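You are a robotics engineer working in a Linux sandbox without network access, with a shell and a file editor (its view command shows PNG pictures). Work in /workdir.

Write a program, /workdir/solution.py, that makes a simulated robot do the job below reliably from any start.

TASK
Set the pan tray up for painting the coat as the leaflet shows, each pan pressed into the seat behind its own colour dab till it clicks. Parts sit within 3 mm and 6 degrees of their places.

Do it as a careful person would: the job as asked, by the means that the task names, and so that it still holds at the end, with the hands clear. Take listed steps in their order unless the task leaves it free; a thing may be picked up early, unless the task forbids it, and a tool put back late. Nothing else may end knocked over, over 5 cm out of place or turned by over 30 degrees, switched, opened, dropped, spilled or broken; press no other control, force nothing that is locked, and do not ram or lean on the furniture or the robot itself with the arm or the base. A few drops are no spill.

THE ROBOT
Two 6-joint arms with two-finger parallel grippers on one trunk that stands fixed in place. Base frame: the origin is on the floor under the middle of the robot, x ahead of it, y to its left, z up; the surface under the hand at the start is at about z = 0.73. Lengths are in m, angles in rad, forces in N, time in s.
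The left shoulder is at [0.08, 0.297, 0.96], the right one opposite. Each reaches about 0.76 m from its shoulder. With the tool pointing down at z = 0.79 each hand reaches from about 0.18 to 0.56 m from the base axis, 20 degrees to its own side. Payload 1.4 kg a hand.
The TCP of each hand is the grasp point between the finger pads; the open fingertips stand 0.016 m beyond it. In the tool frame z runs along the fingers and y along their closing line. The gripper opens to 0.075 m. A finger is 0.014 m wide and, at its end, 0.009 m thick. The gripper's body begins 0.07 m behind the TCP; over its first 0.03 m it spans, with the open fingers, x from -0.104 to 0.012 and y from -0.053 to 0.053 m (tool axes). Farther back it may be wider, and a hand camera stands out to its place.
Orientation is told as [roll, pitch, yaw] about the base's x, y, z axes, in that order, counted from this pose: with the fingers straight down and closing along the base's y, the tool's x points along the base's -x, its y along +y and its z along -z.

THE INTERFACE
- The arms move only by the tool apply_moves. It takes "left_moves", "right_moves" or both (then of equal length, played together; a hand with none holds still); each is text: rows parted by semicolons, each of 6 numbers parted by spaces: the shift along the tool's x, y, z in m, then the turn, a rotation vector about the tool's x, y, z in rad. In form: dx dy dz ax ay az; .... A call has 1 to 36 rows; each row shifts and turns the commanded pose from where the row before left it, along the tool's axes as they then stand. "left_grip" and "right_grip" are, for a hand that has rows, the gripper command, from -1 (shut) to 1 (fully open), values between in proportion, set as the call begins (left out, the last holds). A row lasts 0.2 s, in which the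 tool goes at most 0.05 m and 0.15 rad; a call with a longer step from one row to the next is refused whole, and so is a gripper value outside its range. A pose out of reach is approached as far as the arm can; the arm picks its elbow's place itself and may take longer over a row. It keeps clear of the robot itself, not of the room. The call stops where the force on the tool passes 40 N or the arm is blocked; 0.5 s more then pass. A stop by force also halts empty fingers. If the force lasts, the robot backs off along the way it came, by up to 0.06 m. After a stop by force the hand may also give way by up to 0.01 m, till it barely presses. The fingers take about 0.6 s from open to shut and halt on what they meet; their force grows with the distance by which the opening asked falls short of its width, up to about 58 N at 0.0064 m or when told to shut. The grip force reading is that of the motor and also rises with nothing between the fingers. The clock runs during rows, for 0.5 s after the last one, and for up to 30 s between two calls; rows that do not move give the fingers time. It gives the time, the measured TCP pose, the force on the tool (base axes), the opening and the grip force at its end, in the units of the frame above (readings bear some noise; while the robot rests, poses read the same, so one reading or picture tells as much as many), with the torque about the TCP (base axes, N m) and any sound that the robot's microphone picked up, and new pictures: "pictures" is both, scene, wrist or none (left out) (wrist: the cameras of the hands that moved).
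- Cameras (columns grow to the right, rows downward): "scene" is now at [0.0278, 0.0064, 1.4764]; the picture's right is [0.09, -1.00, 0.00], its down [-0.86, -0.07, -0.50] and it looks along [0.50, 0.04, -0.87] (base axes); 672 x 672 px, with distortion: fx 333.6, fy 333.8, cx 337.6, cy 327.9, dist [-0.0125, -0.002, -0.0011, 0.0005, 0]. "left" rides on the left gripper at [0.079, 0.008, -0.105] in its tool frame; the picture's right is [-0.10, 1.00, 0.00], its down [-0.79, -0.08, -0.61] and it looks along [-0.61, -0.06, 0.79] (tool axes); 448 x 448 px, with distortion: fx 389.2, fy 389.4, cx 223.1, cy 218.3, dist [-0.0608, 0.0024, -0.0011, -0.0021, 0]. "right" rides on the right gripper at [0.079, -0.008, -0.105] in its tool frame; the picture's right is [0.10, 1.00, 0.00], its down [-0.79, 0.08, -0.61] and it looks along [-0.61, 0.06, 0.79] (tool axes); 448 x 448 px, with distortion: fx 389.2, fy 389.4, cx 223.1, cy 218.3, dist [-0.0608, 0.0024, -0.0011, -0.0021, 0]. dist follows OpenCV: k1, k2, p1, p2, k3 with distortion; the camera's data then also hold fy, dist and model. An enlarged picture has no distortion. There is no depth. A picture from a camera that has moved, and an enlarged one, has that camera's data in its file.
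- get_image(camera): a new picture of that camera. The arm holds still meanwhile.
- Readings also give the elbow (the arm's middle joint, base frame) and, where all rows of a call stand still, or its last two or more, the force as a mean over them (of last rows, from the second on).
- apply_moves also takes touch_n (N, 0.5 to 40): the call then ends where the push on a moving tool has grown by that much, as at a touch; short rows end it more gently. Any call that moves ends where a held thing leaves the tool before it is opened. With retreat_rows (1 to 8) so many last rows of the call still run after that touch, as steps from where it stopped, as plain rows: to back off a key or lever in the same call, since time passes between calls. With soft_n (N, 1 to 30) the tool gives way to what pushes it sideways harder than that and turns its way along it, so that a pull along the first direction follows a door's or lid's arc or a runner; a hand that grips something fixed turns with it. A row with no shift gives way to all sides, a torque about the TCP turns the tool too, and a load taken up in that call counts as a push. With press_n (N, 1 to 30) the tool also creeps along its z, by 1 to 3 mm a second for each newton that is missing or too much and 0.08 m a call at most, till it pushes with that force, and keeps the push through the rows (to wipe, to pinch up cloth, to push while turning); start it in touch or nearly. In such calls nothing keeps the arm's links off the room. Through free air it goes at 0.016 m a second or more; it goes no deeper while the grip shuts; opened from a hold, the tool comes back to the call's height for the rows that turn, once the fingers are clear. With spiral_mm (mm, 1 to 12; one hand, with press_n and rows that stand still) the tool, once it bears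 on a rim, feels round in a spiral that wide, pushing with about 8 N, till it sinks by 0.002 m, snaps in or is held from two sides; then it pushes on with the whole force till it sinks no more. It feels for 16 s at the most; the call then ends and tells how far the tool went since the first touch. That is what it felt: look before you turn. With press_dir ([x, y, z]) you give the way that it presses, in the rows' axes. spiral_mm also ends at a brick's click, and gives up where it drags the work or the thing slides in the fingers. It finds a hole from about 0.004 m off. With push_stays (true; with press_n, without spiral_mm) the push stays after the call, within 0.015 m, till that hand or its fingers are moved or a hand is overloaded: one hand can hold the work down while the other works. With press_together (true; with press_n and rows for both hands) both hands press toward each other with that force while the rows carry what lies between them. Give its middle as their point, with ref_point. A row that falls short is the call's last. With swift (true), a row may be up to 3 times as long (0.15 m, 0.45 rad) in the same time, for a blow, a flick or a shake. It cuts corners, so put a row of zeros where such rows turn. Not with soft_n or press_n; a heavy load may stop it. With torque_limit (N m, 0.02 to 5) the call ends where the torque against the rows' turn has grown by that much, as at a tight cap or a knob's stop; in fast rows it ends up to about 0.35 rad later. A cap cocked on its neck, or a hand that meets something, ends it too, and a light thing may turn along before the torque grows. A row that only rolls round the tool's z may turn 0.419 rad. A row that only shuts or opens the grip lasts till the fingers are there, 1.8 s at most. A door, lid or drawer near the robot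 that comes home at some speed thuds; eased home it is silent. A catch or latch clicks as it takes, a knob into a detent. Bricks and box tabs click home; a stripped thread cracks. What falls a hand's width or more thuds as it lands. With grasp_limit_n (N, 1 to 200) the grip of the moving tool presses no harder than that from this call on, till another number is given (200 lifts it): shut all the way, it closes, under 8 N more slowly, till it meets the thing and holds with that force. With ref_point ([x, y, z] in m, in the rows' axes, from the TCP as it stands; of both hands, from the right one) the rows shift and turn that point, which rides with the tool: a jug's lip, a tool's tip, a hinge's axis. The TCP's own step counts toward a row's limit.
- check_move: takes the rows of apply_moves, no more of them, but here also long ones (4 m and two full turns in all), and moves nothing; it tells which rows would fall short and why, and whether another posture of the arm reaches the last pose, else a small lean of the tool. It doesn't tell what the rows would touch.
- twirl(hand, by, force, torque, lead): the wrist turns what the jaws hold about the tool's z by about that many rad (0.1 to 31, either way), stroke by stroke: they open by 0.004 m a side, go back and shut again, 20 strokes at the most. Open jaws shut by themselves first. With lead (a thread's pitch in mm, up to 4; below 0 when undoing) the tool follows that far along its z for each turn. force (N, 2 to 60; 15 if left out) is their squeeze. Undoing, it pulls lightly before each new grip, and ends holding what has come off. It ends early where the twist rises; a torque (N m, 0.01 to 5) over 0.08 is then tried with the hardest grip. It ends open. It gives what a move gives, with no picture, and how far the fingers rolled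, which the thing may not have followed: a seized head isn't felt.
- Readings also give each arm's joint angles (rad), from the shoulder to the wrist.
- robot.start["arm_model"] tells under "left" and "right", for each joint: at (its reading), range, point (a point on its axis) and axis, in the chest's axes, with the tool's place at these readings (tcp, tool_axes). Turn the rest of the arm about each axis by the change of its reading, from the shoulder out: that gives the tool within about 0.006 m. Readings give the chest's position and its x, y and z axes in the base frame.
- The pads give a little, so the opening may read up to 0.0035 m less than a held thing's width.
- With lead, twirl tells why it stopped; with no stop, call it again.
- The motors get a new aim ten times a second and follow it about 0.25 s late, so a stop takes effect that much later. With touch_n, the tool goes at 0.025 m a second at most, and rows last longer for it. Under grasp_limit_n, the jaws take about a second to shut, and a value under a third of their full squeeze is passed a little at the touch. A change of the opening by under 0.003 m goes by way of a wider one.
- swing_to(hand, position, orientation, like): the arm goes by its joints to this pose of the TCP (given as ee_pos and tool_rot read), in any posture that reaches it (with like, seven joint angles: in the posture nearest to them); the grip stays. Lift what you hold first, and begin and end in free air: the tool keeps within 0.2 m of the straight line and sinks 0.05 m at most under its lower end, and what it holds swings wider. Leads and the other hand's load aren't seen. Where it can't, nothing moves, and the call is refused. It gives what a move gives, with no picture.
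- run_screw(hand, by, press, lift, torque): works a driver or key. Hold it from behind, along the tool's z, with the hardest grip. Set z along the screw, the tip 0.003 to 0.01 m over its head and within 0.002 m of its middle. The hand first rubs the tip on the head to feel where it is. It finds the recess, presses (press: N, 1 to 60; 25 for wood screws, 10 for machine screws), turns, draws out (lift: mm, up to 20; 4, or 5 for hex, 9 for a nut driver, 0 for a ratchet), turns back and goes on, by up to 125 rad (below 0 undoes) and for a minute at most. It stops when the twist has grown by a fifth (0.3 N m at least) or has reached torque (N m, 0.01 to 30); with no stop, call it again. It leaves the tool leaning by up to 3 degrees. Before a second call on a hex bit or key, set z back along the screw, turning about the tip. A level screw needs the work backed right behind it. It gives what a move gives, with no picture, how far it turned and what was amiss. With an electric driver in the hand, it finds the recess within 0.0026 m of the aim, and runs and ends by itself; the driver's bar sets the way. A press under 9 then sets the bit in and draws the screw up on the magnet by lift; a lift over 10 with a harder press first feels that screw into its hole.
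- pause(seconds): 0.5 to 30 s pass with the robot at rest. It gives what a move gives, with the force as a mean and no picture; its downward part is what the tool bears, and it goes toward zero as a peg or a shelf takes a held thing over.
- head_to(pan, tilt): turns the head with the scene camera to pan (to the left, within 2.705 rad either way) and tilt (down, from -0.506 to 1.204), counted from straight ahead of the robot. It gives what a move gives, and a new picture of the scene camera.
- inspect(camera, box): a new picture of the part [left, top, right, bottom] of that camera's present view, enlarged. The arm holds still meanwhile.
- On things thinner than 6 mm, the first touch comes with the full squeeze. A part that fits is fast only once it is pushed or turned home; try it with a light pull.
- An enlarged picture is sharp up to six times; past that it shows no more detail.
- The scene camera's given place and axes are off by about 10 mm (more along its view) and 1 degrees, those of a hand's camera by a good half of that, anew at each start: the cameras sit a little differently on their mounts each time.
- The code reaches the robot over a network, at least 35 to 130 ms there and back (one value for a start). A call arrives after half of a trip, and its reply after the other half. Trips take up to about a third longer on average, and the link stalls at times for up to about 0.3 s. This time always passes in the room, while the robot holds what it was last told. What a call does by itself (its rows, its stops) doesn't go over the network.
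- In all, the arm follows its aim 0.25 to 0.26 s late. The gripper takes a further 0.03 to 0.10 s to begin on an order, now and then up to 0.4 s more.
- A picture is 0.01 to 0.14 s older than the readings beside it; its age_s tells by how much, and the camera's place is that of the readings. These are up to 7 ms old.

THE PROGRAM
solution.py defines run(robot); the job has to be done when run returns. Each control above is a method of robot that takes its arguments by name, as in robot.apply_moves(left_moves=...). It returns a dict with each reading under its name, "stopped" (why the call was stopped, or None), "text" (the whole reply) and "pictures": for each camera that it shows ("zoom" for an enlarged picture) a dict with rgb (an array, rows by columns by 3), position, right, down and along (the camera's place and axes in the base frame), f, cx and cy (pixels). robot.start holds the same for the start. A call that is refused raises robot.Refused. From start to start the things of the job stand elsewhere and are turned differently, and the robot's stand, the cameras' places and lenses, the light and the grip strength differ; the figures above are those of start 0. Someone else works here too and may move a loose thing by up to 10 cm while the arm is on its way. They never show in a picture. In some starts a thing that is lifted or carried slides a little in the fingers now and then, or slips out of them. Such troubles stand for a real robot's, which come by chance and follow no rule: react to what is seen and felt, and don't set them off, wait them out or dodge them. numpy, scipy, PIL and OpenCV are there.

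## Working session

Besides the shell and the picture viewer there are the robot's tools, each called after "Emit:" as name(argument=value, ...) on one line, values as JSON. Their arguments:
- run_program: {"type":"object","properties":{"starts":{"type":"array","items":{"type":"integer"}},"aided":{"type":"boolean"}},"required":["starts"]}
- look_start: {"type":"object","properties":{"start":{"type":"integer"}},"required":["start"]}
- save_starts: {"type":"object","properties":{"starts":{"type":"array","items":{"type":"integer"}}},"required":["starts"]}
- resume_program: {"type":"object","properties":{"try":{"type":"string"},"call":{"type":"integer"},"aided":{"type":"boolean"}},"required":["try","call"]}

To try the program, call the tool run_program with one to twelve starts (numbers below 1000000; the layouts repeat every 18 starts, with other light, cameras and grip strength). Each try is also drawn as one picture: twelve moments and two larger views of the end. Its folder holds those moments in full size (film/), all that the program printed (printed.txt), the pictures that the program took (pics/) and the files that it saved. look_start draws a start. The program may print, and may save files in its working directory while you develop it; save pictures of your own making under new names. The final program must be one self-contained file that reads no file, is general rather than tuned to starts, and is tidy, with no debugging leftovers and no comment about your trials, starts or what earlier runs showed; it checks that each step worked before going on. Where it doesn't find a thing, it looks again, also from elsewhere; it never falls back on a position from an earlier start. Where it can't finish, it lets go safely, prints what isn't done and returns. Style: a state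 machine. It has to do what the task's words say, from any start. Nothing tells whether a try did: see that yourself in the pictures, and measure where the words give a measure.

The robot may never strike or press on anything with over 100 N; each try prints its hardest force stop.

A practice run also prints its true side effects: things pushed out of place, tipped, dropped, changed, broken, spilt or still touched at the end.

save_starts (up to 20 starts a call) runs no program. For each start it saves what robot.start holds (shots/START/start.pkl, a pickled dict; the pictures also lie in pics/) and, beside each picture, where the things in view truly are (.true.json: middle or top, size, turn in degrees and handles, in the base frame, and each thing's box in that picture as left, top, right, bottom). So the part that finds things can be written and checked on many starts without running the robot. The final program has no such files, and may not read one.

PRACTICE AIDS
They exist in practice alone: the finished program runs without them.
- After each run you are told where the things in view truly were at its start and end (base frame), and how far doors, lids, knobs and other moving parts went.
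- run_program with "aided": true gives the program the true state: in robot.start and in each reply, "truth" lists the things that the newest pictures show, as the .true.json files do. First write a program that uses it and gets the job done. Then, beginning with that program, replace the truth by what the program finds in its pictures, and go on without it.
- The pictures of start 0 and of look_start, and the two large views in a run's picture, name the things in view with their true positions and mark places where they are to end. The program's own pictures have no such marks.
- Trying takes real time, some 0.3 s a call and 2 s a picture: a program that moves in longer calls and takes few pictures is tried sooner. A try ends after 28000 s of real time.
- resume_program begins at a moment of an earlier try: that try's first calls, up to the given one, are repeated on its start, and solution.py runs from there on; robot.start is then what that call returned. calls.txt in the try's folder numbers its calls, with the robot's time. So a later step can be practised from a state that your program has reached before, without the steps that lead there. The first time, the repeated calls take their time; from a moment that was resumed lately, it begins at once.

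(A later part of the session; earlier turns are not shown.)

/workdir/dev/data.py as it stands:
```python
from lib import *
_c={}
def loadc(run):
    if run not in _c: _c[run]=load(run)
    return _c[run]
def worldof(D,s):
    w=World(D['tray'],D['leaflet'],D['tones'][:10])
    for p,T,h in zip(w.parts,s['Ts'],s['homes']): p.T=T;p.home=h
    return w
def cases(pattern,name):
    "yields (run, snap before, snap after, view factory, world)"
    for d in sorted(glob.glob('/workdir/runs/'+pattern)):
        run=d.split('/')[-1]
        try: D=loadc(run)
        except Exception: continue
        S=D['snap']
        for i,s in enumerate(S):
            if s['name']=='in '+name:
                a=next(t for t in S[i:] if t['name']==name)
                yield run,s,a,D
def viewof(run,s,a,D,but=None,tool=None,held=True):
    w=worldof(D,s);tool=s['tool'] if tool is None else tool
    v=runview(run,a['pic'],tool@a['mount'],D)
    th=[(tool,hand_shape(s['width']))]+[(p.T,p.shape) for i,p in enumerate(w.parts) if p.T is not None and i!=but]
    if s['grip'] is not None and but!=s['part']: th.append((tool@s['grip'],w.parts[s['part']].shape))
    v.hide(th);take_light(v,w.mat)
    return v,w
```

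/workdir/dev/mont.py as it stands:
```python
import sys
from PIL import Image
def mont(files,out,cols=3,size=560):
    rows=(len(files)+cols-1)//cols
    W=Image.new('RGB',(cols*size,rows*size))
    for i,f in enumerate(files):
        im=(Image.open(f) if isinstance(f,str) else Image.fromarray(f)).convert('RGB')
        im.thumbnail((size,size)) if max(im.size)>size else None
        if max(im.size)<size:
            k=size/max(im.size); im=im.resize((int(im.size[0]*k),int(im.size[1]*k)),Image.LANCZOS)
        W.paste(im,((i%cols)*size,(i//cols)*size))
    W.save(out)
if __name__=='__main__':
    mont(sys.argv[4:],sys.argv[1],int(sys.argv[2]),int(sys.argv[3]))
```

```bash
cd /workdir; cat src/p1*.py src/p2*.py src/p3*.py
```

```text
"""Sets the pan tray up as its leaflet shows.

The scene camera finds the tray and the parts, a planner picks a hand and a hold for each part
(by way of a free spot on the mat where one hold will not do), and the hand's camera steers the
grasp and the insertion. Lengths are in mm and angles in degrees; a pose is a 4 x 4 matrix.
"""
import copy
import functools
import itertools
import re

import cv2
import numpy as np
from scipy.optimize import linear_sum_assignment
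from scipy.spatial import ConvexHull
from scipy.spatial.distance import cdist
from scipy.spatial.transform import Rotation

# ---------------------------------------------------------------------------------- geometry

X, Y, Z = np.eye(3)
norm = np.linalg.norm


def pose(place=(0, 0, 0), turn=(0, 0, 0)):
    """The pose at a place, turned by a rotation vector or matrix."""
    T = np.eye(4)
    T[:3, 3] = place
    T[:3, :3] = turn if np.ndim(turn) == 2 else Rotation.from_rotvec(turn, degrees=True).as_matrix()
    return T


def spin(axis, angle):
    return pose(turn=axis * angle)


def inv(T):
    return np.linalg.inv(T)


def apply(T, points):
    """Points carried by a pose, or by each of a stack of poses."""
    return points @ np.swapaxes(T[..., :3, :3], -1, -2) + T[..., None, :3, 3]


def gap(A, B):
    """Shift and rotation vector, in the outer frame's axes, that take pose A to pose B."""
    turn = Rotation.from_matrix(B[:3, :3] @ A[:3, :3].T).as_rotvec(degrees=True)
    return np.r_[B[:3, 3] - A[:3, 3], turn]


def moved(T, by):
    """A pose, or each of a stack, after such a shift and turn."""
    T = T.copy()
    turns = Rotation.from_rotvec(by[..., 3:].reshape(-1, 3), degrees=True).as_matrix()
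    T[..., :3, :3] = turns.reshape(by.shape[:-1] + (3, 3)) @ T[..., :3, :3]
    T[..., :3, 3] += by[..., :3]
    return T


def raised(T, height):
    return pose(Z * height) @ T


def tilt(T):
    return np.degrees(np.arccos(np.clip(T[..., 2, 2], -1, 1)))


def corners(low, high):
    return np.array(list(itertools.product(*zip(low, high))), float)


def circle(centre, radius, count):
    angle = np.arange(count) * 2 * np.pi / count
    return np.add(centre, radius * np.c_[np.cos(angle), np.sin(angle), 0 * angle])


def hull(points):
    """The planes of the convex solid round some points, repeated to a fixed count."""
    planes = np.unique(ConvexHull(points).equations.round(6), axis=0)
    return np.resize(planes, (20, 4))


def hidden(points, eye, solids, swell):
    """Which points lie behind one of the convex solids, swollen by so much, as seen from the eye."""
    if not len(solids):
        return np.zeros(len(points), bool)
    solids = np.asarray(solids)
    start = np.einsum("pi,sji->psj", points, solids[..., :3]) + solids[..., 3] - swell
    end = solids[..., :3] @ eye + solids[..., 3] - swell
    cross = start / np.where(start == end, 1e-9, start - end)
    enter = np.where(start >= end, cross, 0).max(2)
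    leave = np.where(start < end, cross, 1).min(2)
    return (np.maximum(enter, 0) < np.minimum(leave, 1)).any(1)


class Shape:
    """What a camera can make out of a thing: its edges, its tinted faces and what it hides."""

    def __init__(self, half=(0, 0, 0), step=2.0):
        self.half = np.array(half, float)
        self.step = step
        self.edges = np.zeros((0, 10))      # point, tangent, side from which alone it shows, rounding
        self.lathe = np.zeros((0, 3))       # station on the axis, radius, slope
        self.axis = Z
        self.solids = []
        self.skin = np.zeros((0, 3))        # where its colour shows
        self.round = False
        self.same = [pose()]                # turns that leave it looking the same
        self.stances = [pose()]             # the ways in which it can lie, the right one first

    def bulk(self):
        """Points all over the outside of the shape."""
        grid = np.array(list(itertools.product(*(np.linspace(-1, 1, int(h / 2.5) + 2) for h in self.half))))
        grid = grid[abs(grid).max(1) == 1]
        if self.round:
            grid[:, :2] *= (abs(grid[:, :2]).max(1) / (norm(grid[:, :2], axis=1) + 1e-9))[:, None]
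        return grid * self.half

    def path(self, points, facing=(0, 0, 0), rounding=0):
        points = np.array(points, float)
            count = max(1, int(norm(b - a) / self.step))
            part = (np.arange(count) + 1.0)[:, None] / (count + 1)
            rest = np.tile(np.r_[(b - a) / norm(b - a), facing, rounding], (count, 1))
            self.edges = np.r_[self.edges, np.c_[a + part * (b - a), rest]]

    def frame(self, centre, half_x, half_y, facing=0, rounding=0):
        """A level rectangle; facing 1 or -1 shows each side from outside or inside only."""
        for out, along in ((X * half_x, Y * half_y), (Y * half_y, X * half_x)):
            for side in (1, -1):
                middle = np.add(centre, side * out)
                self.path([middle - along, middle + along], facing * side * out / norm(out), rounding)

    def slab(self, centre, half_y, profile, pieces):
        """A plate from the right half of its outline in x and z, and that of its convex pieces."""
        def faces(points):
            return [np.insert(np.array(points, float), 1, side * half_y, axis=1) + centre for side in (-1, 1)]
        outline = faces(profile + [(-x, z) for x, z in profile[::-1]] + profile[:1])
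        for points in outline + list(np.stack(outline, 1)[:-1]):
            self.path(points)
        for piece in pieces:
            right, left = (np.concatenate(faces([(side * x, z) for x, z in piece])) for side in (1, -1))
            self.solids += [hull(np.r_[right, left])] if min(piece)[0] == 0 else [hull(right), hull(left)]

    def ring(self, centre, radius, facing=0):
        out = circle((0, 0, 0), 1, int(2 * np.pi * radius / self.step))
        self.edges = np.r_[self.edges, np.c_[centre + radius * out, np.cross(Z, out), facing * out, np.zeros(len(out))]]

    def turned(self, axis, profile):
        """The outline of a round body from its profile of (station, radius)."""
        self.axis = axis
        for a, b in zip(np.array(profile, float), profile[1:]):
            count = max(1, int((b[0] - a[0]) / self.step))
            part = (np.arange(count) + 1.0)[:, None] / (count + 1)
            slope = np.full(count, (b[1] - a[1]) / (b[0] - a[0]))
            self.lathe = np.r_[self.lathe, np.c_[a + part * (b - a), slope]]

    def sunk(self, depth):
        """The same shape with its foot hidden in a seat."""
        shape = copy.copy(self)
        shape.edges = self.edges[self.edges[:, 2] > depth - self.half[2]]
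        return shape

    def holding(self, things):
        """The same shape, partly hidden by things that are set into it, as (pose, shape)."""
        shape = copy.copy(self)
        shape.solids = self.solids + [planes @ inv(T) - (0, 0, 0, 1.2) for T, thing in things for planes in thing.solids]
        return shape

    def seen_from(self, eye):
        """Points and tangents of the edges that show from an eye in the shape's own frame."""
        edges = self.edges.copy()
        sight = eye - edges[:, :3]
        facing = (sight * edges[:, 6:9]).sum(1) / norm(sight, axis=1)
        up = np.cross(edges[:, 3:6], sight)
        edges[:, :3] += up * (edges[:, 9] * np.sign(up[:, 2]) / (norm(up, axis=1) + 1e-9))[:, None]
        edges = edges[(facing > 0.1) | ~edges[:, 6:9].any(1)]
        found = [edges[~hidden(edges[:, :3], eye, self.solids, -0.2), :6]]
        across = eye - self.axis * (eye @ self.axis)
        station, radius, slope = self.lathe.T[:, :, None]
        cos = (radius + slope * (eye @ self.axis - station)) / (norm(across) + 1e-9)
        across /= norm(across) + 1e-9
        for side in (1, -1):
            out = cos * across + side * np.sqrt(abs(1 - cos ** 2)) * np.cross(self.axis, across)
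            tangent = (self.axis + slope * out) / np.hypot(1, slope)
            found.append(np.c_[station * self.axis + radius * out, tangent][abs(cos[:, 0]) < 0.9])
        found = np.concatenate(found)
        return found[:, :3], found[:, 3:]


class Cup(Shape):
    """A round vessel with a rounded lip."""

    def __init__(self, radius, height, wall, floor, lip):
        super().__init__((radius, radius, height / 2))
        self.wall, self.floor = wall, floor - height / 2
        self.lip = lip                      # the radius and height of the lip's core
        self.round = True
        self.ring(Z * (0.7 - height / 2), radius - 0.3)
        self.turned(Z, [(-height / 2, radius), (height / 2, radius)])
        self.solids = [hull(np.r_[circle(Z * height / 2, radius, 18), circle(Z * (0.7 - height / 2), radius - 0.3, 18)])]
        self.skin = circle((0, 0, 0), radius * 0.7, 12)
        self.same = [spin(Z, yaw) for yaw in range(0, 360, 15)]
        self.stances += [spin(X, 90), spin(X, 180)]

    def seen_from(self, eye):
        radius, _, top = self.half
        out = circle((0, 0, 0), 1, int(2 * np.pi * radius / self.step))
        along = np.cross(Z, out)
        lip = out * self.lip[0] + Z * self.lip[1]
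        grazing = np.cross(along, eye - lip)
        grazing /= norm(grazing, axis=1)[:, None]
        found = [np.hstack(super().seen_from(eye))]
        for normals in (grazing, -grazing):
            clear = (normals[:, 2] > -0.3) & ((eye[2] > top) | (out @ eye > radius))
            found.append(np.c_[lip + normals * self.wall / 2, along][clear])
        if eye[2] > top:
            floor = out * (radius - self.wall) + Z * self.floor
            mouth = floor + (eye - floor) * (top - self.floor) / (eye[2] - self.floor)
            found.append(np.c_[floor, along][norm(mouth[:, :2], axis=1) < radius - self.wall - 0.5])
        return np.hsplit(np.concatenate(found), 2)
# ------------------------------------------------------------------ the things and their places

MAT_TOP, MAT_THICKNESS = 738.0, 8.0
ROBOT_FRONT = 172.0                         # the edge of the plate that carries the arms
PLATE = 11.0                                # the tray's floor over the mat
SEATS = [(x, 108.0 - 37 * k) for x in (68.0, 4.0) for k in range(5)]    # the back row first
DAB_BEFORE_SEAT = 27.5
RINGS = [(67.9, -98.1), (7.9, -98.1), (-60.1, -98.1)]
SLOT, FIXED_REST = (-64.2, 52.1), (-64.2, -21.9)
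NOTCH, NOTCH_FLOOR = 14.0, 16.0
BRUSH_MIDDLE = 24.1
# Blocks in the frame of the tray or the mat: x, y, half length, half width, top.
ON_TRAY = [(0, 0, 100, 135, PLATE), (*SEATS[2], 21, 91, PLATE + 3.5), (*SEATS[7], 21, 91, PLATE + 3.5),
           (4, -98, 88, 30, PLATE + 4.7), (*SLOT, 30.6, 8, PLATE + 5.6), (*FIXED_REST, 27, 4, PLATE + 24)]
BRUSH_STANDS = [(x, y) for x in (-124, -64) for y in (-217, -287)]
ON_MAT = [(40, -200, 260, 637, -MAT_THICKNESS), (-10, 0, 170, 350, 0), (20, -295, 31, 8, 6)]
ON_MAT += [(x, y, 12.5, 4, 8) for x, y in BRUSH_STANDS]
POSTS = [(x + side * 9, y, 3.5, 4, 16) for x, y in BRUSH_STANDS for side in (1, -1)]
# Lightness and chroma against the mat.
WHITE, STEEL, BLACK = (0.9, 0.01, 0.03, -0.04), (-0.2, 0.04, 0.01, -0.05), (-0.8, 0.03, 0, -0.03)
TEAL, BLUE, YELLOW = (0.1, -0.15, 0.1, 0.05), (-0.3, -0.3, -0.14, 0.44), (0.15, 0.75, 0.42, -1.17)


def add_rest(shape, centre):
    outer, inner = [(26.9, 11.4), (22.35, 11.4), (19.4, 7.6), (19.4, 3.6)], [(8.6, 3.6), (8.6, 7.6), (5.75, 11.4)]
    shape.slab(centre, 3.9, [(26.9, -12)] + outer + inner,
               [[(0, -12), (26.9, -12), (26.9, 3.6)], [(0, 3.6)] + inner, [(26.9, 3.6)] + outer])


def tray_shape():
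    shape = Shape((100, 135, 35), step=4.0)
    walls = [(seat, 17.3, 12.45, 3.45, -1) for seat in SEATS]
    walls += [(seat, 21.0, 91.1, 3.45, 1) for seat in (SEATS[2], SEATS[7])]
    walls += [(SLOT, 27.5, 4.6, 5.6, -1), (SLOT, 30.6, 8.0, 5.6, 1)]
    for place, half_x, half_y, height, facing in walls:
        shape.frame((*place, PLATE + height), half_x, half_y)
        if half_y > 5:
            shape.frame((*place, PLATE), half_x, half_y, facing)
    for place, bore in zip(RINGS, (19.43, 19.43, 26.43)):
        for radius, facing in ((bore, -1), (bore + 3.55, 1)):
            shape.ring((*place, PLATE + 4.7), radius)
            shape.ring((*place, PLATE), radius, facing)
    add_rest(shape, (*FIXED_REST, PLATE + 12))
    shape.frame((0, 0, PLATE - 3), 97, 132, -1, rounding=3)
    return shape


def pan_shape(painted):
    shape = Shape((17, 12, 7))
    shape.slab((0, 0, 0), 12, [(17, -3.85), (17, 7)], [])
    shape.frame((0, 0, -7), 14, 9)
    shape.solids = [hull(np.r_[corners((-17, -12, -3.85), (17, 12, 7)), corners((-14, -9, -7), (14, 9, 7))])]
    if painted:
        shape.frame((0, 0, 7.1), 15.55, 10.55)
    shape.skin = np.array([(x, y, 7.0) for x in (-11, 0, 11) for y in (-6, 0, 6)])
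    shape.same.append(spin(Z, 180))
    shape.stances += [spin(X, 90), spin(X, 180), spin(Y, 90)]
    return shape


def rest_shape():
    shape = Shape((27, 4, 12))
    add_rest(shape, (0, 0, 0))
    shape.skin = np.array([(x, 0, z) for x in range(-24, 25, 8) for z in (-6, 2)], float)
    shape.same.append(spin(Z, 180))
    shape.stances += [spin(X, 90), spin(X, 180)]
    return shape


def brush_shape():
    shape = Shape((80, 5, 5))
    butt = [(-77 - 3 * np.cos(angle), 3.1 * np.sin(angle)) for angle in np.linspace(0, np.pi / 2, 9)]
    shape.turned(X, butt + [(-58, 4.93), (40, 4.93), (59, 3.7), (66, 4), (79, 0.8)])
    for station, radius in ((40, 5), (59.5, 3.7)):
        hoop = circle((0, 0, station), radius, 20)[:, ::-1]
        for a, b in zip(hoop, np.roll(hoop, 1, axis=0)):
            shape.path([a, b], (a + b) * (0, 1, 1) / (2 * radius))
    shape.solids = [hull(corners((-76, -3, -3), (76, 3, 3)))]
    shape.skin = np.outer(np.arange(-76, 40, 6), X)
    shape.same = [spin(X, roll + flip) for flip in (0, 180) for roll in (0, 10, -10, 20, -20)]
    return shape


def stands_shape():
    shape = Shape()
    horn = [(11.85, 0), (11.85, 15.5), (8.2, 15.5), (5.4, 11.6), (5.4, 8)]
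    for x, y in BRUSH_STANDS:
        shape.slab((x, y, 0), 3.9, horn, [[(0, 0), (11.85, 0), (11.85, 8)], horn])
    return shape


def hand_shape(opening):
    """The fingers and the gripper's body in the tool frame."""
    shape = Shape()
    for side in (1, -1):
        def spot(x, out, z):
            return x, side * (opening / 2 + out), z
        shape.path([spot(8.2, 1.67, 11.2), spot(8.4, 6.18, -15.1), spot(8.6, 22.57, -54.9)])
        if opening > 60:
            shape.path([spot(-2.8, -1.46, 11.2), spot(-41.1, 0.95, -28.9)])
        levels = [[spot(x, out, z) for x in (8.5, back) for out in (inner, outer)] for z, back, inner, outer
                  in ((15, -3, -1, 1.5), (-15, -28, 0, 6.2), (-70, -80, 0, 29))]
        shape.solids += [hull(levels[0] + levels[1]), hull(levels[1] + levels[2])]
    shape.solids.append(hull(corners((-104, -53, -100), (10, 53, -66))))
    return shape


TRAY, REST, BRUSH = tray_shape(), rest_shape(), brush_shape()
PAN, BLANK_PAN = pan_shape(True), pan_shape(False)      # white paint makes no edge in its pan
DIPPER, DISH = Cup(19, 30, 1.5, 2, (18.75, 14.05)), Cup(26, 18, 3.15, 4, (24.4, 7.4))
STANDS = stands_shape()
MAT = Shape((170, 350, 0), step=6.0)
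MAT.frame((-10, 0, 0), 170, 350)
TRAY_ON_MAT = Shape(step=8.0)               # as much as a picture of the whole table shows
TRAY_ON_MAT.frame((-10, 0, 0), 170, 350)
TRAY_ON_MAT.frame((0, 0, PLATE - 2), 100, 135)
LEAFLET = Shape((4, 210, 150), step=5.0)    # from the middle of its foot, z up along the sheet
LEAFLET.path([(0, 210, 120), (0, 210, 0), (0, -210, 0), (0, -210, 120)])
LEAFLET_SLANT = 25.0
SHEET = hull(corners((0, -210, 0), (1, 210, 300)))

# ------------------------------------------------------------------------------------ vision

SURE = 0.55                                 # the share of a thing's edges that must show in a picture


class View:
    """A picture with its camera: pose in the world, lens, and the things that block its sight."""

    def __init__(self, picture, camera=None):
        self.rgb = picture["rgb"]
        self.smooth = cv2.GaussianBlur(self.rgb.astype(np.float32), (0, 0), 0.6)
        self.size = np.array(self.rgb.shape[1::-1])
        self.focal = np.array([picture["f"], picture.get("fy", picture["f"])])
        self.centre = np.array([picture["cx"], picture["cy"]])
        self.lens = picture.get("dist", np.zeros(5))
        u, _, v = np.linalg.svd(np.c_[picture["right"], picture["down"], picture["along"]])
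        self.told = pose(1000 * np.array(picture["position"]), u @ v)
        self.camera = self.told if camera is None else camera
        self.blocks = []                    # (pose in the camera's frame, shape)
        self.strokes = None
        self.covered = np.zeros(self.size[::-1] // 2, np.uint8)     # where things have been found, at half size
        self.open = np.ones(self.size[::-1] // 2, np.float32)       # and where they may still be
        self.grey = np.full(3, 98.0)

    def hide(self, things):
        """Tells which things, as (pose, shape), may block the sight from now on."""
        self.blocks = [(inv(self.camera) @ T, shape) for T, shape in things]

    def project(self, points):
        local = (points - self.camera[:3, 3]) @ self.camera[:3, :3]
        flat = local[..., :2] / np.maximum(local[..., 2:], 10)
        if self.lens.any():
            k1, k2, p1, p2, k3 = self.lens
            r = np.minimum((flat * flat).sum(-1, keepdims=True), 2.5)
            flat = flat * (1 + r * (k1 + r * (k2 + r * k3)) + 2 * flat @ [[p2], [p1]]) + r * (p2, p1)
        return flat * self.focal + self.centre

    def box_round(self, point, half):
        middle = self.project(point).clip(half, self.size - half)
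        return [int(edge) for edge in np.r_[middle - half, middle + half]]

    def slopes(self, points):
        """Pixels per mm that points move in the picture along each world axis."""
        axes = self.camera[:3, :3].T
        local = ((points - self.camera[:3, 3]) @ axes.T)[..., None]
        depth = np.maximum(local[..., 2:, :], 10)
        return self.focal[:, None] * (axes[:2] - local[..., :2, :] / depth * axes[2]) / depth

    def shows(self, points, border=4):
        """Which world points lie in the picture and are not behind a known thing."""
        pixels = self.project(points)
        clear = ((pixels >= border) & (pixels < self.size - 1 - border)).all(1)
        for T, shape in self.blocks:
            back = inv(self.camera @ T)
            clear[clear] = ~hidden(apply(back, points[clear]), inv(T)[:3, 3], shape.solids, 1.0)
        return clear

    def outline(self, shape, T, whole=False):
        """The edges of a shape that show: own-frame points, pixels and normals in the picture."""
        eye = (inv(T) @ self.camera)[:3, 3]
        points, tangents = shape.seen_from(eye)
        if not whole:
            clear = self.shows(apply(T, points))
            points, tangents = points[clear], tangents[clear]
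        pixels = self.project(apply(T, points))
        along = self.project(apply(T, points + 0.1 * tangents)) - pixels
        normals = along[:, ::-1] * (-1, 1) / (norm(along, axis=1)[:, None] + 1e-12)
        # An edge that runs away from the eye keeps fewer of its points.
        broadside = norm(np.cross(tangents, eye - points), axis=1) / norm(eye - points, axis=1)
        kept = np.diff(np.cumsum(np.minimum(1.2 * broadside, 1)).astype(int), prepend=0) > 0
        return points[kept], pixels[kept], normals[kept]

    def share(self, shape, T):
        """How much of a shape's outline the picture shows."""
        return self.shows(apply(T, self.outline(shape, T, whole=True)[0])).mean()

    def sample(self, pixels, image=None):
        pixels = np.asarray(pixels, np.float32)
        return cv2.remap(self.smooth if image is None else image, pixels[..., 0], pixels[..., 1],
                         cv2.INTER_CUBIC, borderMode=cv2.BORDER_REPLICATE)

    def colour(self, points):
        return np.median(self.sample(self.project(points)[None])[0], axis=0)

    def tones(self, colours):
        """Lightness and chroma against the mat's colour, which cancels the light."""
        ratio = np.log(np.maximum(colours, 4) / self.grey)
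        return np.concatenate([ratio.mean(-1, keepdims=True), ratio - ratio.mean(-1, keepdims=True)], -1)

    def erase(self, shape, T):
        """Takes a thing that is accounted for out of the search for others."""
        pixels = np.round(self.outline(shape, T)[1] / 2 - 0.25).astype(np.int32)
        if len(pixels) and len(shape.skin):
            for image, value in [(self.covered, 1)] + [(strokes, -0.05) for strokes in self.stroke_maps()]:
                cv2.fillConvexPoly(image, cv2.convexHull(pixels), value)
        for strokes, pixel in itertools.product(self.stroke_maps(), pixels):
            cv2.circle(strokes, pixel, 1, 0, -1)

    def erase_unchanged(self, earlier):
        """Keeps the search to what differs from an earlier picture, or lay under a loose thing then."""
        now, then = (view.tones(halved(view.smooth)) for view in (self, earlier))
        changed = (cv2.blur(norm(now - then, axis=2), (3, 3)) > 0.12) | earlier.covered
        self.open = cv2.dilate(changed, np.ones((5, 5))).astype(np.float32)
        self.strokes = [np.minimum(strokes, strokes * self.open) for strokes in self.stroke_maps()]

    def edges_near(self, pixels, normals, reach):
        """For each pixel, how far along its normal the likeliest edge lies, and how sure it is."""
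        steps = np.arange(-reach - 1, reach + 1.01, 0.5)
        across = pixels[:, None] + normals[:, None] * steps[:, None]
        along = normals[:, None, ::-1] * (-1, 1)
        profile = sum(self.sample(across + k * along) for k in (-2, -1, 0, 1, 2)) / 5
        rise = norm(profile[:, 2:] - profile[:, :-2], axis=2) / np.sqrt(3)
        before, peak, after = rise[:, :-2], rise[:, 1:-1], rise[:, 2:]
        merit = np.sqrt(peak) * np.exp(-0.5 * (steps[2:-2] / (0.6 * reach)) ** 2)
        merit *= (peak >= before) & (peak > after) & (peak > 1.5)
        best = np.arange(len(pixels)), merit.argmax(1)
        bend = np.minimum(before[best] - 2 * peak[best] + after[best], -1e-6)
        offset = steps[2:-2][best[1]] + np.clip((before[best] - after[best]) / bend / 4, -.5, .5)
        plain = np.clip(0.06 * profile[:, 2:-2][best].mean(1), 2.5, 6)      # edges in the dark are fainter
        return offset, (merit[best] > 0) * np.minimum(peak[best] / plain, 1)

    def stroke_maps(self):
        """How much each spot looks like an edge, at half size, for eight directions of the normal."""
        if self.strokes is None:
            dx, dy = (cv2.Sobel(self.smooth, cv2.CV_32F, *d) / 8 for d in ((1, 0), (0, 1)))
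            xx, xy, yy = (dx * dx).mean(2), (dx * dy).mean(2), (dy * dy).mean(2)
            total = xx + yy + 1e-3
            self.strokes = []
            for angle in np.arange(8) * np.pi / 8:
                cos, sin = float(np.cos(angle)), float(np.sin(angle))
                share = (xx * cos ** 2 + 2 * xy * cos * sin + yy * sin ** 2) / total
                stroke = halved(total / (total + 16) * share * share * share)
                near, wide = (cv2.GaussianBlur(stroke, (0, 0), blur) for blur in (0.6, 4))
                self.strokes.append(near - 0.7 * wide)
        return self.strokes


def halved(image):
    return cv2.resize(image, None, fx=0.5, fy=0.5, interpolation=cv2.INTER_AREA)


def directions(normals):
    """Which of the eight stroke maps suits each normal."""
    return np.round(np.arctan2(normals[:, 1], normals[:, 0]) * 8 / np.pi).astype(int) % 8


def window_mean(maps, pixels, reach):
    """The mean, over pixels and their half-size maps, of the square windows round them."""
    total = np.zeros((2 * reach + 1, 2 * reach + 1), np.float32)
    for image, (u, v) in zip(maps, (np.round(pixels / 2 - 0.25).astype(int) - reach).tolist()):
        piece = image[max(v, 0):max(v + 2 * reach + 1, 0), max(u, 0):max(u + 2 * reach + 1, 0)]
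        top, left = max(-v, 0), max(-u, 0)
        total[top:top + piece.shape[0], left:left + piece.shape[1]] += piece
    return total / max(len(pixels), 1)


def slide(view, shape, T, reach, depth=1.0, tint=None, count=1):
    """Slides a shape's outline over the picture by up to reach mm: the best (merit, pose) pairs.

    depth weighs a change of height against a level shift; tint is a map of the shape's colour.
    """
    points, pixels, normals = view.outline(shape, T, whole=tint is not None)
    if len(pixels) < 12:
        return []
    every = slice(None, None, len(pixels) // (200 if tint is None else 70) + 1)
    middle = norm(pixels - pixels.mean(0), axis=1).argmin()
    anchor = apply(T, points[[middle]])[0]
    scale = norm(view.slopes(anchor)) / 2.8
    radius = int(reach * scale) + 1
    merit = window_mean([view.stroke_maps()[way] for way in directions(normals[every])], pixels[every], radius)
    if tint is not None:
        spots = view.project(apply(T, shape.skin))
        merit += 0.25 * window_mean([tint] * len(spots), spots, radius)
    found = []
    for _ in range(count):
        _, best, _, at = cv2.minMaxLoc(merit)
        cv2.circle(merit, at, int(8 * scale), -1, -1)
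        point, target = anchor.copy(), pixels[middle] + 2 * (np.array(at) - radius)
        for _ in range(2):
            slopes = view.slopes(point)
            loose = (slopes * (1, 1, depth ** 2 + 1e-4)).T
            point += loose @ np.linalg.solve(slopes @ loose, target - view.project(point))
        found.append((best, pose(point - anchor, np.eye(3)) @ T))
    return found


def fit(views, shape, T, spread, prior=None, reaches=(5, 4, 3, 2, 1.5, 1.5), frame=np.eye(3)):
    """Draws a shape's edges onto those in the pictures, held to a prior pose by its spread.

    Gives the pose, the share of its edges that the pictures bear out, and the pose's spread.
    """
    prior = T if prior is None else prior
    axes = np.kron(np.eye(2), frame) / spread
    stiffness = axes @ axes.T
    for reach in reaches:
        pairs = []
        for view in views:
            points, pixels, normals = view.outline(shape, T)
            if len(points):
                offset, sure = view.edges_near(pixels, normals, reach)
                pairs.append((view, points, pixels + normals * offset[:, None], normals, sure))
        if sum(len(pair[1]) for pair in pairs) < 12:
            return T, 0.0, np.array(spread, float)
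        sure = np.concatenate([pair[4] for pair in pairs])
        for _ in range(3):
            rows, misses = [], []
            for view, points, targets, normals, _ in pairs:
                world = apply(T, points)
                pull = np.einsum("pi,pij->pj", normals, view.slopes(world))
                rows.append(np.c_[pull, np.radians(np.cross(world - T[:3, 3], pull))])
                misses.append(((targets - view.project(world)) * normals).sum(1))
            rows, misses = np.concatenate(rows), np.concatenate(misses)
            weights = sure / (1 + (misses / (0.4 * reach)) ** 2) ** 2
            knowledge = rows.T @ (rows * weights[:, None]) + stiffness
            T = moved(T, np.linalg.solve(knowledge, rows.T @ (weights * misses)
                                         + stiffness @ gap(T, prior)))
    support = np.mean(sure / (1 + (misses / 1.0) ** 4))
    return T, support, np.sqrt(np.diag(inv(knowledge)))


def swarm_search(view, shape, T, spread, frame):
    """A few poses round T whose edges lie on those of the picture: a swarm of poses closes in on them."""
    points, _, normals = view.outline(shape, T)
    if len(points) < 12:
        return []
    every = slice(None, None, len(points) // 100 + 1)
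    points, ways = points[every], directions(normals[every])
    middle = apply(T, points.mean(0)[None])[0]
    random = np.random.default_rng(0)
    swarm = np.zeros((1, 6))
    for count, scatter, blur, kept in ((4000, 1.0, 2.0, 80), (25, 0.3, 1.2, 50), (25, 0.12, 0.6, 30), (25, 0.05, 0.3, 150)):
        swarm = (swarm[:, None] + scatter * random.standard_normal((len(swarm), count, 6))).reshape(-1, 6)
        steps = (swarm * spread).reshape(-1, 2, 3) @ frame.T
        poses = np.tile(np.eye(4), (len(swarm), 1, 1))
        poses[:, :3, :3] = Rotation.from_rotvec(steps[:, 1], degrees=True).as_matrix()
        poses[:, :3, 3] = middle + steps[:, 0] - poses[:, :3, :3] @ middle
        poses = poses @ T
        maps = np.array([cv2.GaussianBlur(strokes, (0, 0), blur) for strokes in view.stroke_maps()])
        cells = (view.project(apply(poses, points)) / 2 + 0.25).clip(0, view.size / 2 - 1).astype(int)
        merit = maps[ways, cells[..., 1], cells[..., 0]].mean(1)
        best = np.argsort(0.004 * merit.max() * (swarm ** 2).sum(1) - merit)[:kept]
        swarm, poses = swarm[best], poses[best]
    found = []
    for T in poses:
        if len(found) < 3 and all(norm(gap(T, other)) > 2 for other in found):
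            found.append(T)
    return found


def locate(view, shape, prior, spread, frame=np.eye(3), enough=0.88):
    """Like fit, for a shape that may lie some way off. The spread counts along the axes of frame."""
    def likelihood(result):
        return result[1] - 0.006 * norm(gap(prior, result[0]) @ np.kron(np.eye(2), frame) / spread) ** 2

    best = fit([view], shape, prior, spread, frame=frame)
    for centre, share in ((prior, 1.0), (None, 0.3)):
        if best[1] < enough:
            starts = swarm_search(view, shape, best[0] if centre is None else centre, share * np.array(spread), frame)
            best = max([best] + [fit([view], shape, T, spread, prior, frame=frame) for T in starts], key=likelihood)
    return best


def unlike(tones, tone):
    """How far tones lie from a thing's own, in units of what light and gloss can do to it."""
    chroma = norm(tones[..., 1:] - tone[1:], axis=-1) / (0.06 + 0.25 * norm(tone[1:]))
    return np.hypot(chroma, (tones[..., 0] - tone[0]) / 0.5)
```

```bash
cd /workdir; cat dev/t82.py; cat dev/hook.py; cat dev/sub.py; cat dev/ends.py
```

```text
from data import *
np.set_printoptions(suppress=True,precision=1,linewidth=220)
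for d in sorted(glob.glob('/workdir/runs/036_*')):
    run=d.split('/')[-1]; D=load(run)
    s=[s for s in D['snap'] if s['name']=='survey'][-1]
    w=worldof(D,s); w.put_tray(s['tray'])
    k=[i for i,(n,a,r) in enumerate(D['log']) if n=='inspect'][-2]
    v=runview(run,k+1,None,D); v.camera=D['mend']@v.told; take_light(v,w.mat)
    o=run[-3:]
    for i in (10,11,12):
        part=w.parts[i]
        v.hide([(p.T,p.shape) for p in w.parts if p is not part])
        look=part.look.sunk(part.depth)
        T,sup,_=locate(v,look,part.T,(4,4,.3,1,1,3),enough=.7)
        T2,sup2,_=locate(v,look,part.T,(1.5,1.5,1.5,6,6,3))
        o+=f' | {sup:.2f} {norm(part.off_goal(T)[:2]):.1f}; {sup2:.2f} {-part.off_goal(T2)[:5]}'
    print(o,flush=True)


# ======================= development hook =======================
import pickle, time, traceback, os
np.set_printoptions(suppress=True, linewidth=200, precision=2)
LOG = []; TRACE = []; JOB = [None]; PIC = [0]; T0 = time.time()
def say(*a):
    TRACE.append(f"[{len(LOG)} t{next((l[2]['time_s'] for l in LOG[::-1] if 'time_s' in l[2]),0)}] " + ' '.join(str(x) for x in a))
class Proxy:
    def __init__(s, robot): s._r = robot; s.start = robot.start; s.Refused = robot.Refused
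    def __getattr__(s, name):
        def call(**k):
            r = getattr(s._r, name)(**k)
            light = dict(r); light['pictures'] = {c: {a: b for a, b in p.items() if a != 'rgb'} for c, p in r.get('pictures', {}).items()}
            LOG.append((name, k, light))
            if r.get('pictures'): PIC[0] = len(LOG)
            extra = [l for l in r.get('text', '').split('\n') if l.strip() and not any(l.startswith(p) for p in ('time_s', 'left', 'right', 'chest', 'head pan', 'stopped'))]
            if name != 'apply_moves' and r.get('heard'): say('  HEARD', name, r['heard'])
            if name == 'apply_moves' and (r.get('stopped') or 'press_n' in k or 'touch_n' in k or 'heard' in r.get('text', '') or any('short' in l for l in extra)):
                arm = 'left' if 'left_moves' in k else 'right'
                say('  MOVE', {a: b for a, b in k.items() if 'moves' not in a and a != 'press_dir'}, 'F', r[arm + '_contact_force'], 'w', r[arm + '_width'], (r.get('stopped') or '')[:110], ' | '.join(extra)[:400])
            return r
        return call
def overlay(view, items, name):
    k = 2; im = cv2.resize(np.uint8(255 * (view.rgb / 255.) ** 0.7), None, fx=k, fy=k, interpolation=cv2.INTER_CUBIC)
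    cols = [(255, 0, 0), (0, 200, 0), (0, 120, 255), (255, 0, 255), (255, 160, 0)]
    for j, (shape, T) in enumerate(items):
        for u, w in view.outline(shape, T)[1]:
            cv2.circle(im, (int(((u + .5) * k - .5) * 16), int(((w + .5) * k - .5) * 16)), 18, cols[j % 5], -1, cv2.LINE_AA, 4)
    cv2.imwrite(f'ov_{PIC[0]:04d}_{name}.jpg', im[..., ::-1], [cv2.IMWRITE_JPEG_QUALITY, 85])
LASTFIT = []; _fit = fit
def fit(views, shape, *a, **k):
    r = _fit(views, shape, *a, **k); LASTFIT.append((views[0], shape, r)); return r
SNAP = []
def snap(job, name):
    w = job.world
    SNAP.append(dict(name=name, call=len(LOG), pic=PIC[0], grip=job.grip, part=w.parts.index(job.part) if job.part else None,
                     arm=job.arm.name if job.arm else None, tool=job.arm.tool if job.arm else None, mount=job.arm.mount if job.arm else None,
                     width=job.arm.width if job.arm else None, Ts=[p.T for p in w.parts] if w else None, homes=[p.home for p in w.parts] if w else None,
                     tray=w and w.tray, leg=None if job.leg is None else {k: v for k, v in vars(job.leg).items() if k != 'arm'}))
def wrap(name):
    f = getattr(Job, name)
    def g(job, *a, **k):
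        LASTFIT.clear(); before = job.grip; tb = job.arm.tool if job.arm else None; snap(job, 'in ' + name)
        try:
            return f(job, *a, **k)
        finally:
            try: report(job, name, before, tb)
            except Exception: say('report failed', traceback.format_exc()[-300:])
            snap(job, name)
    setattr(Job, name, g)
def report(job, name, before, tb):
    arm, part, leg = job.arm, job.part, job.leg
    best = lambda shape: max((x for x in LASTFIT if (x[1].half == part.shape.half).all()), key=lambda x: x[2][1], default=None)
    if name in ('start', 'survey') and job.world:
        say(name, 'tray', job.world.tray[:2, 3], f'{max(x[2][1] for x in LASTFIT if x[1] is TRAY):.2f}', 'leaflet ' + str(sorted({round(float(x[2][1]), 2) for x in LASTFIT if x[1] is LEAFLET})[::-1][:3]) if name == 'start' else '', 'missing', [p.name for p in job.world.parts if p.T is None], 'doubted', [p.name for p in job.world.parts if p.post and not p.home])
        for j, v in enumerate({id(x[0]): x[0] for x in LASTFIT if x[1] is not TRAY_ON_MAT and (name != 'start' or x[1] is not TRAY)}.values()):
            overlay(v, [(p.shape, p.T) for p in job.world.parts if p.T is not None] + [(TRAY, job.world.tray), (LEAFLET, job.world.leaflet)], f'{name}{j}')
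    elif name == 'choose' and part and leg and part.T is not None:
        a, b = leg.start @ leg.entry, leg.end @ leg.hold
        say(f"== {part.name} at {part.T[:3,3].round(0)} tilt {tilt(part.T):.0f}: {leg.arm.name} c{leg.cost:.1f} w{leg.width:.0f}/{leg.opening:.0f} lean {180-tilt(a):.0f},{180-tilt(b):.0f} slack {slack(posture(leg.arm.side,a)):.0f},{slack(posture(leg.arm.side,b)):.0f}", '' if leg.last else f'via {leg.end[:3,3].round(0)}')
    elif name == 'take_bearing':
        b = max((x for x in LASTFIT if x[1] is STANDS or (x[1].half == TRAY.half).all()), key=lambda x: x[2][1])
        say('  bearing' + (' stands' if b[1] is STANDS else ''), f'{b[2][1]:.2f}', 'd', gap(tb, arm.tool).round(1), '' if job.grip is None else f'off {-part.off_goal(arm.tool @ job.grip).round(1)} lead {arm.lead[:3].round(1)}')
        overlay(b[0], [(b[1], job.world.tray if b[1] is TRAY else job.world.mat)], 'tray')
    elif name == 'spot':
        b = best(part.shape)
        say('  spot', f'{b[2][1]:.2f}', 'd', gap(tb, arm.tool).round(1), 'err', arm.error(arm.read).round(1))
        overlay(b[0], [(part.look, b[2][0])], 'spot')
    elif name == 'feel' and LASTFIT:
        b = best(part.shape)
        say('  feel', f'{b[2][1]:.2f}', 'w', round(arm.width, 1), 'grip-plan', gap(inv(leg.hold), job.grip).round(1) if job.grip is not None else None)
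        overlay(b[0], [(part.look, b[2][0])], 'feel')
    elif name == 'check':
        b = best(part.shape)
        if b and part.T is not None:
            pass
        if b:
            say('  check', f'{b[2][1]:.2f}', 'off', -part.off_goal(b[2][0]).round(1), 'home', part.home); overlay(b[0], [(part.look, b[2][0])], 'check')
    elif name == 'calibrate':
        say('  mount', arm.mount[:3, 3] - CAMERA * (1, arm.side, 1))
    elif name == 'press' and job.grip is not None:
        say('  pressed:', 'clicked', part.fast, 'eased', job.eased)
    elif name == 'approach':
        pass
    elif name == 'ease_in':
        say('  eased:', job.eased, 'lead', arm.lead[:3].round(1))
    elif name == 'secure':
        say('  secure', part.name, 'catches', job.catches, 'clicked', sum(p.clicked for p in job.world.parts))
    else:
        say(' ', name)
for _n in ('start', 'survey', 'seek', 'choose', 'take_bearing', 'spot', 'feel', 'check', 'calibrate', 'press', 'recover', 'finish', 'revisit', 'secure', 'approach', 'ease_in'):
    if hasattr(Job, _n): wrap(_n)
_sink = Arm.sink
def sink(arm, T, *a):
    n = len(LOG); _sink(arm, T, *a); say('  sink', len(LOG) - n, 'miss', gap(T, arm.tool)[:3].round(1), 'lead', arm.lead[:3].round(1), 'Fz', arm.reply[arm.name + '_contact_force'][2])
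Arm.sink = sink
_print = print
def print(*a): say('PRINT', *a); _print(f'[{len(LOG)}]', *a)
def run(robot):
    proxy = Proxy(robot)
    if robot.start['time_s'] > 0:
        pics = {n: robot.get_image(camera=n)['pictures'][n] for n in ('left', 'right')}
        proxy.start = dict(robot.pause(seconds=0.5)); proxy.start['pictures'] = pics
    job = Job(proxy)
    try:
        if 'prepare' in globals(): prepare(job)
        job.run()
    except Exception:
        print(traceback.format_exc())
    finally:
        open('trace.txt', 'w').write('\n'.join(TRACE))
        w = job.world
        pickle.dump(dict(log=LOG, snap=SNAP, tray=w and w.mat, leaflet=w and w.leaflet, tones=w and [p.tone for p in w.parts], mend=job.mend), open('log.pkl', 'wb'))
        _print('real', round(time.time() - T0), 'cpu', round(time.process_time()), 'calls', len(LOG), 'catches', job.catches, 'pops', sum('pop' in str(l[2].get('heard')) for l in LOG))
def sub(f,a,b,n=1):
    import glob
    f=glob.glob('/workdir/src/'+f+'*')[0]
    s=open(f).read(); assert s.count(a)==n,(f,a,s.count(a)); open(f,'w').write(s.replace(a,b))
# ends.py RUN : montage of the tray in the last scene zoom of each start
import sys,glob,os
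from data import *
from mont import mont
ims=[]
for d in sorted(glob.glob(f'/workdir/runs/{sys.argv[1]}_start*'),key=lambda d:int(d.split('start')[-1])):
    run=d.split('/')[-1]
    if len(sys.argv)>2 and run.split('start')[-1] not in sys.argv[2:]: continue
    D=loadc(run)
    k=[i for i,(n,a,r) in enumerate(D['log']) if n=='inspect'][-2]
    v=runview(run,k+1,None,D);v.camera=D['mend']@v.told;p=dict(rgb=v.rgb)
    g=np.array([(x,y,14) for x in np.arange(115,-115,-.5) for y in np.arange(150,-150,-.5)])
    px=v.project(apply(D['tray'],g)).reshape(460,600,2).astype(np.float32)
    im=np.uint8(255*(cv2.remap(p['rgb'],px[...,0],px[...,1],cv2.INTER_CUBIC)/255.)**0.7).copy()
    cv2.putText(im,run,(5,20),0,0.6,(255,0,0),2);ims.append(im)
while len(ims)%3: ims.append(0*ims[0])
cv2.imwrite('/tmp/ends.jpg',np.vstack([np.hstack(ims[i:i+3]) for i in range(0,len(ims),3)])[...,::-1])
```

```bash
cd /workdir; ls runs/036_start147 | grep -v '^ov_' | head -20; ls runs/036_start147/film | head -30; cat runs/036_start147/printed.txt; tail -45 runs/036_start147/trace.txt
```

```text
calls.txt
film
film.png
log.pkl
pics
printed.txt
solution.py
trace.txt
00_0s.png
01_57s.png
02_92s.png
03_121s.png
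04_169s.png
05_218s.png
06_314s.png
07_388s.png
08_535s.png
09_668s.png
10_876s.png
11_955s.png
real 1747 cpu 242 calls 583 catches 10 pops 0
[521 t833.3]   bearing 0.81 d [-0.4  0.6 -0.1 -0.  -0.1 -0. ] off [ 1.   2.1 -0.9  0.6  0.  -0.1] lead [-1.8 -3.8 -4.2]
[523 t837.0]   feel 0.93 w 8.6 grip-plan [ 0.1  0.5  0.1  0.2 -1.5  0.4]
[523 t837.0]   bearing 0.80 d [-0.4  0.4  0.2  0.   0.   0.1] off [ 0.9  2.1 -1.1  0.8  0.  -0.1] lead [-2.1 -4.9 -4. ]
[525 t840.8]   feel 0.93 w 8.6 grip-plan [ 0.2  0.5  0.1  0.2 -1.5  0.4]
[525 t840.8]   bearing 0.81 d [-0.1  0.2 -0.  -0.   0.1 -0. ] off [ 0.8  2.  -1.1  0.9  0.  -0. ] lead [-2.1 -6.1 -4. ]
[527 t844.5]   feel 0.93 w 8.6 grip-plan [ 0.2  0.5  0.1  0.2 -1.6  0.5]
[527 t844.5]   bearing 0.80 d [-0.1  0.  -0.   0.  -0.   0.1] off [ 0.8  1.8 -1.1  1.   0.   0. ] lead [-2.1 -7.4 -4. ]
[532 t852.0]   bearing 0.84 d [ 1.2 -1.7 -1.3  0.   0.  -0.1] 
[532 t852.0]   check 0.83 off [ 0.3  0.9 -0.   0.   0.   0.2] home True
[532 t852.0] == yellow brush at [ 494. -138.  751.] tilt 1: right c6.9 w10/24 lean 9,22 slack 39,-18 
[534 t859.7]   bearing stands 0.81 d [-0.   3.3  0.1 -0.1  0.5  0.4] 
[534 t859.7]   spot 0.93 d [ 0.   2.9 -0.1 -0.1  0.5  0.3] err [12.8 43.5 -1.7 -2.7  0.8  2.7]
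[537 t864.1]   bearing stands 0.80 d [-0.1  0.1 -0.2  0.1 -0.1 -0. ] 
[537 t864.1]   spot 0.94 d [-0.1  0.1 -0.2  0.1 -0.1 -0. ] err [12.5 43.1 -1.9 -2.6  0.7  2.7]
[542 t870.8]   feel 0.84 w 8.3 grip-plan [ 0.4  0.6  0.7 -0.   0.1 -0.1]
[544 t876.6]   feel 0.94 w 8.3 grip-plan [0.5 0.4 0.8 0.  0.1 0. ]
[544 t876.6]   bearing 0.86 d [ 0.4 -1.2  1.2 -0.1 -0.1  0.3] off [ 2.8 -1.  29.2  0.9  0.   0.6] lead [0. 0. 0.]
[547 t881.4]   feel 0.87 w 8.3 grip-plan [0.4 0.5 0.8 0.  0.1 0.1]
[547 t881.4]   bearing 0.87 d [-0.  -0.5  0.4 -0.1  0.1 -0. ] off [-0.1 -1.  11.2 -0.1 -0.  -0. ] lead [ 0.4  1.2 -0.1]
[560 t895.9]   sink 13 miss [ 1.2  0.7 -1.4] lead [ -3.   -3.3 -15.5] Fz 4.0
[561 t896.6]   feel 0.82 w 8.3 grip-plan [0.4 0.5 0.8 0.  0.  0.1]
[561 t896.6]   bearing 0.80 d [-1.   0.6  1.3 -0.1 -0.1  0. ] off [ 0.3  1.4  0.  -0.  -0.  -0. ] lead [ -3.   -3.3 -15.5]
[562 t899.6]   pressed: clicked False eased False
[563 t900.3]   feel 0.82 w 8.3 grip-plan [ 0.4  0.5  0.8  0.  -0.   0.1]
[563 t900.3]   bearing 0.82 d [ 0.2 -0.6 -1.1  0.1  0.  -0.1] off [ 0.7  1.9 -0.2 -0.1 -0.  -0. ] lead [-1.2 -0.8 -4.2]
[565 t903.8]   feel 0.83 w 8.3 grip-plan [ 0.4  0.4  0.8  0.  -0.1  0.2]
[565 t903.8]   bearing 0.83 d [-0.5  1.  -0.6  0.2 -0.2  0.1] off [ 0.8  2.1 -0.7  0.2  0.  -0.1] lead [-1.6 -1.4 -4.2]
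[567 t907.3]   feel 0.82 w 8.3 grip-plan [ 0.4  0.4  0.9  0.1 -0.2  0.3]
[567 t907.3]   bearing 0.82 d [-0.1  0.4  0.3 -0.1  0.1  0. ] off [ 0.8  2.  -0.6  0.4  0.  -0.2] lead [-1.9 -3.1 -5. ]
[569 t910.7]   feel 0.87 w 8.3 grip-plan [ 0.4  0.3  0.9  0.1 -0.2  0.3]
[569 t910.7]   bearing 0.83 d [-0.4  0.2  0.2 -0.1  0.   0.1] off [ 0.8  1.9 -0.2  0.5  0.  -0.1] lead [-2.1 -4.2 -5.1]
[571 t914.6]   feel 0.82 w 8.3 grip-plan [ 0.4  0.4  0.9  0.1 -0.3  0.3]
[571 t914.6]   bearing 0.80 d [-0.2  0.   0.2  0.   0.1  0. ] off [ 0.7  1.7 -0.1  0.7  0.   0.1] lead [-2.2 -5.4 -5. ]
[573 t917.9]   feel 0.81 w 8.3 grip-plan [ 0.3  0.4  0.9  0.1 -0.4  0.3]
[573 t917.9]   bearing 0.82 d [ 0.   0.1 -0.1  0.  -0.  -0. ] off [ 0.6  1.5 -0.1  0.9  0.   0.1] lead [-2.  -6.6 -5.1]
[577 t924.2]   bearing 0.86 d [ 0.9 -0.9 -0.4 -0.   0.1 -0.1] 
[577 t924.2]   check 0.88 off [ 0.1  1.4 -0.   0.   0.   0.2] home True
[577 t924.2]   choose
[580 t933.5] survey tray [552.65 115.42] 0.75  missing [] doubted ['blue brush']
[580 t933.5]   choose
[581 t944.9]   revisit
[582 t945.7]   bearing 0.87 d [-0.5  1.5  0.8 -0.  -0.  -0. ] 
[582 t945.7]   check 0.72 off [ 0.3  1.7  0.   0.   0.  -0.2] home True
[582 t945.7]   choose
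[583 t955.3]   finish
```

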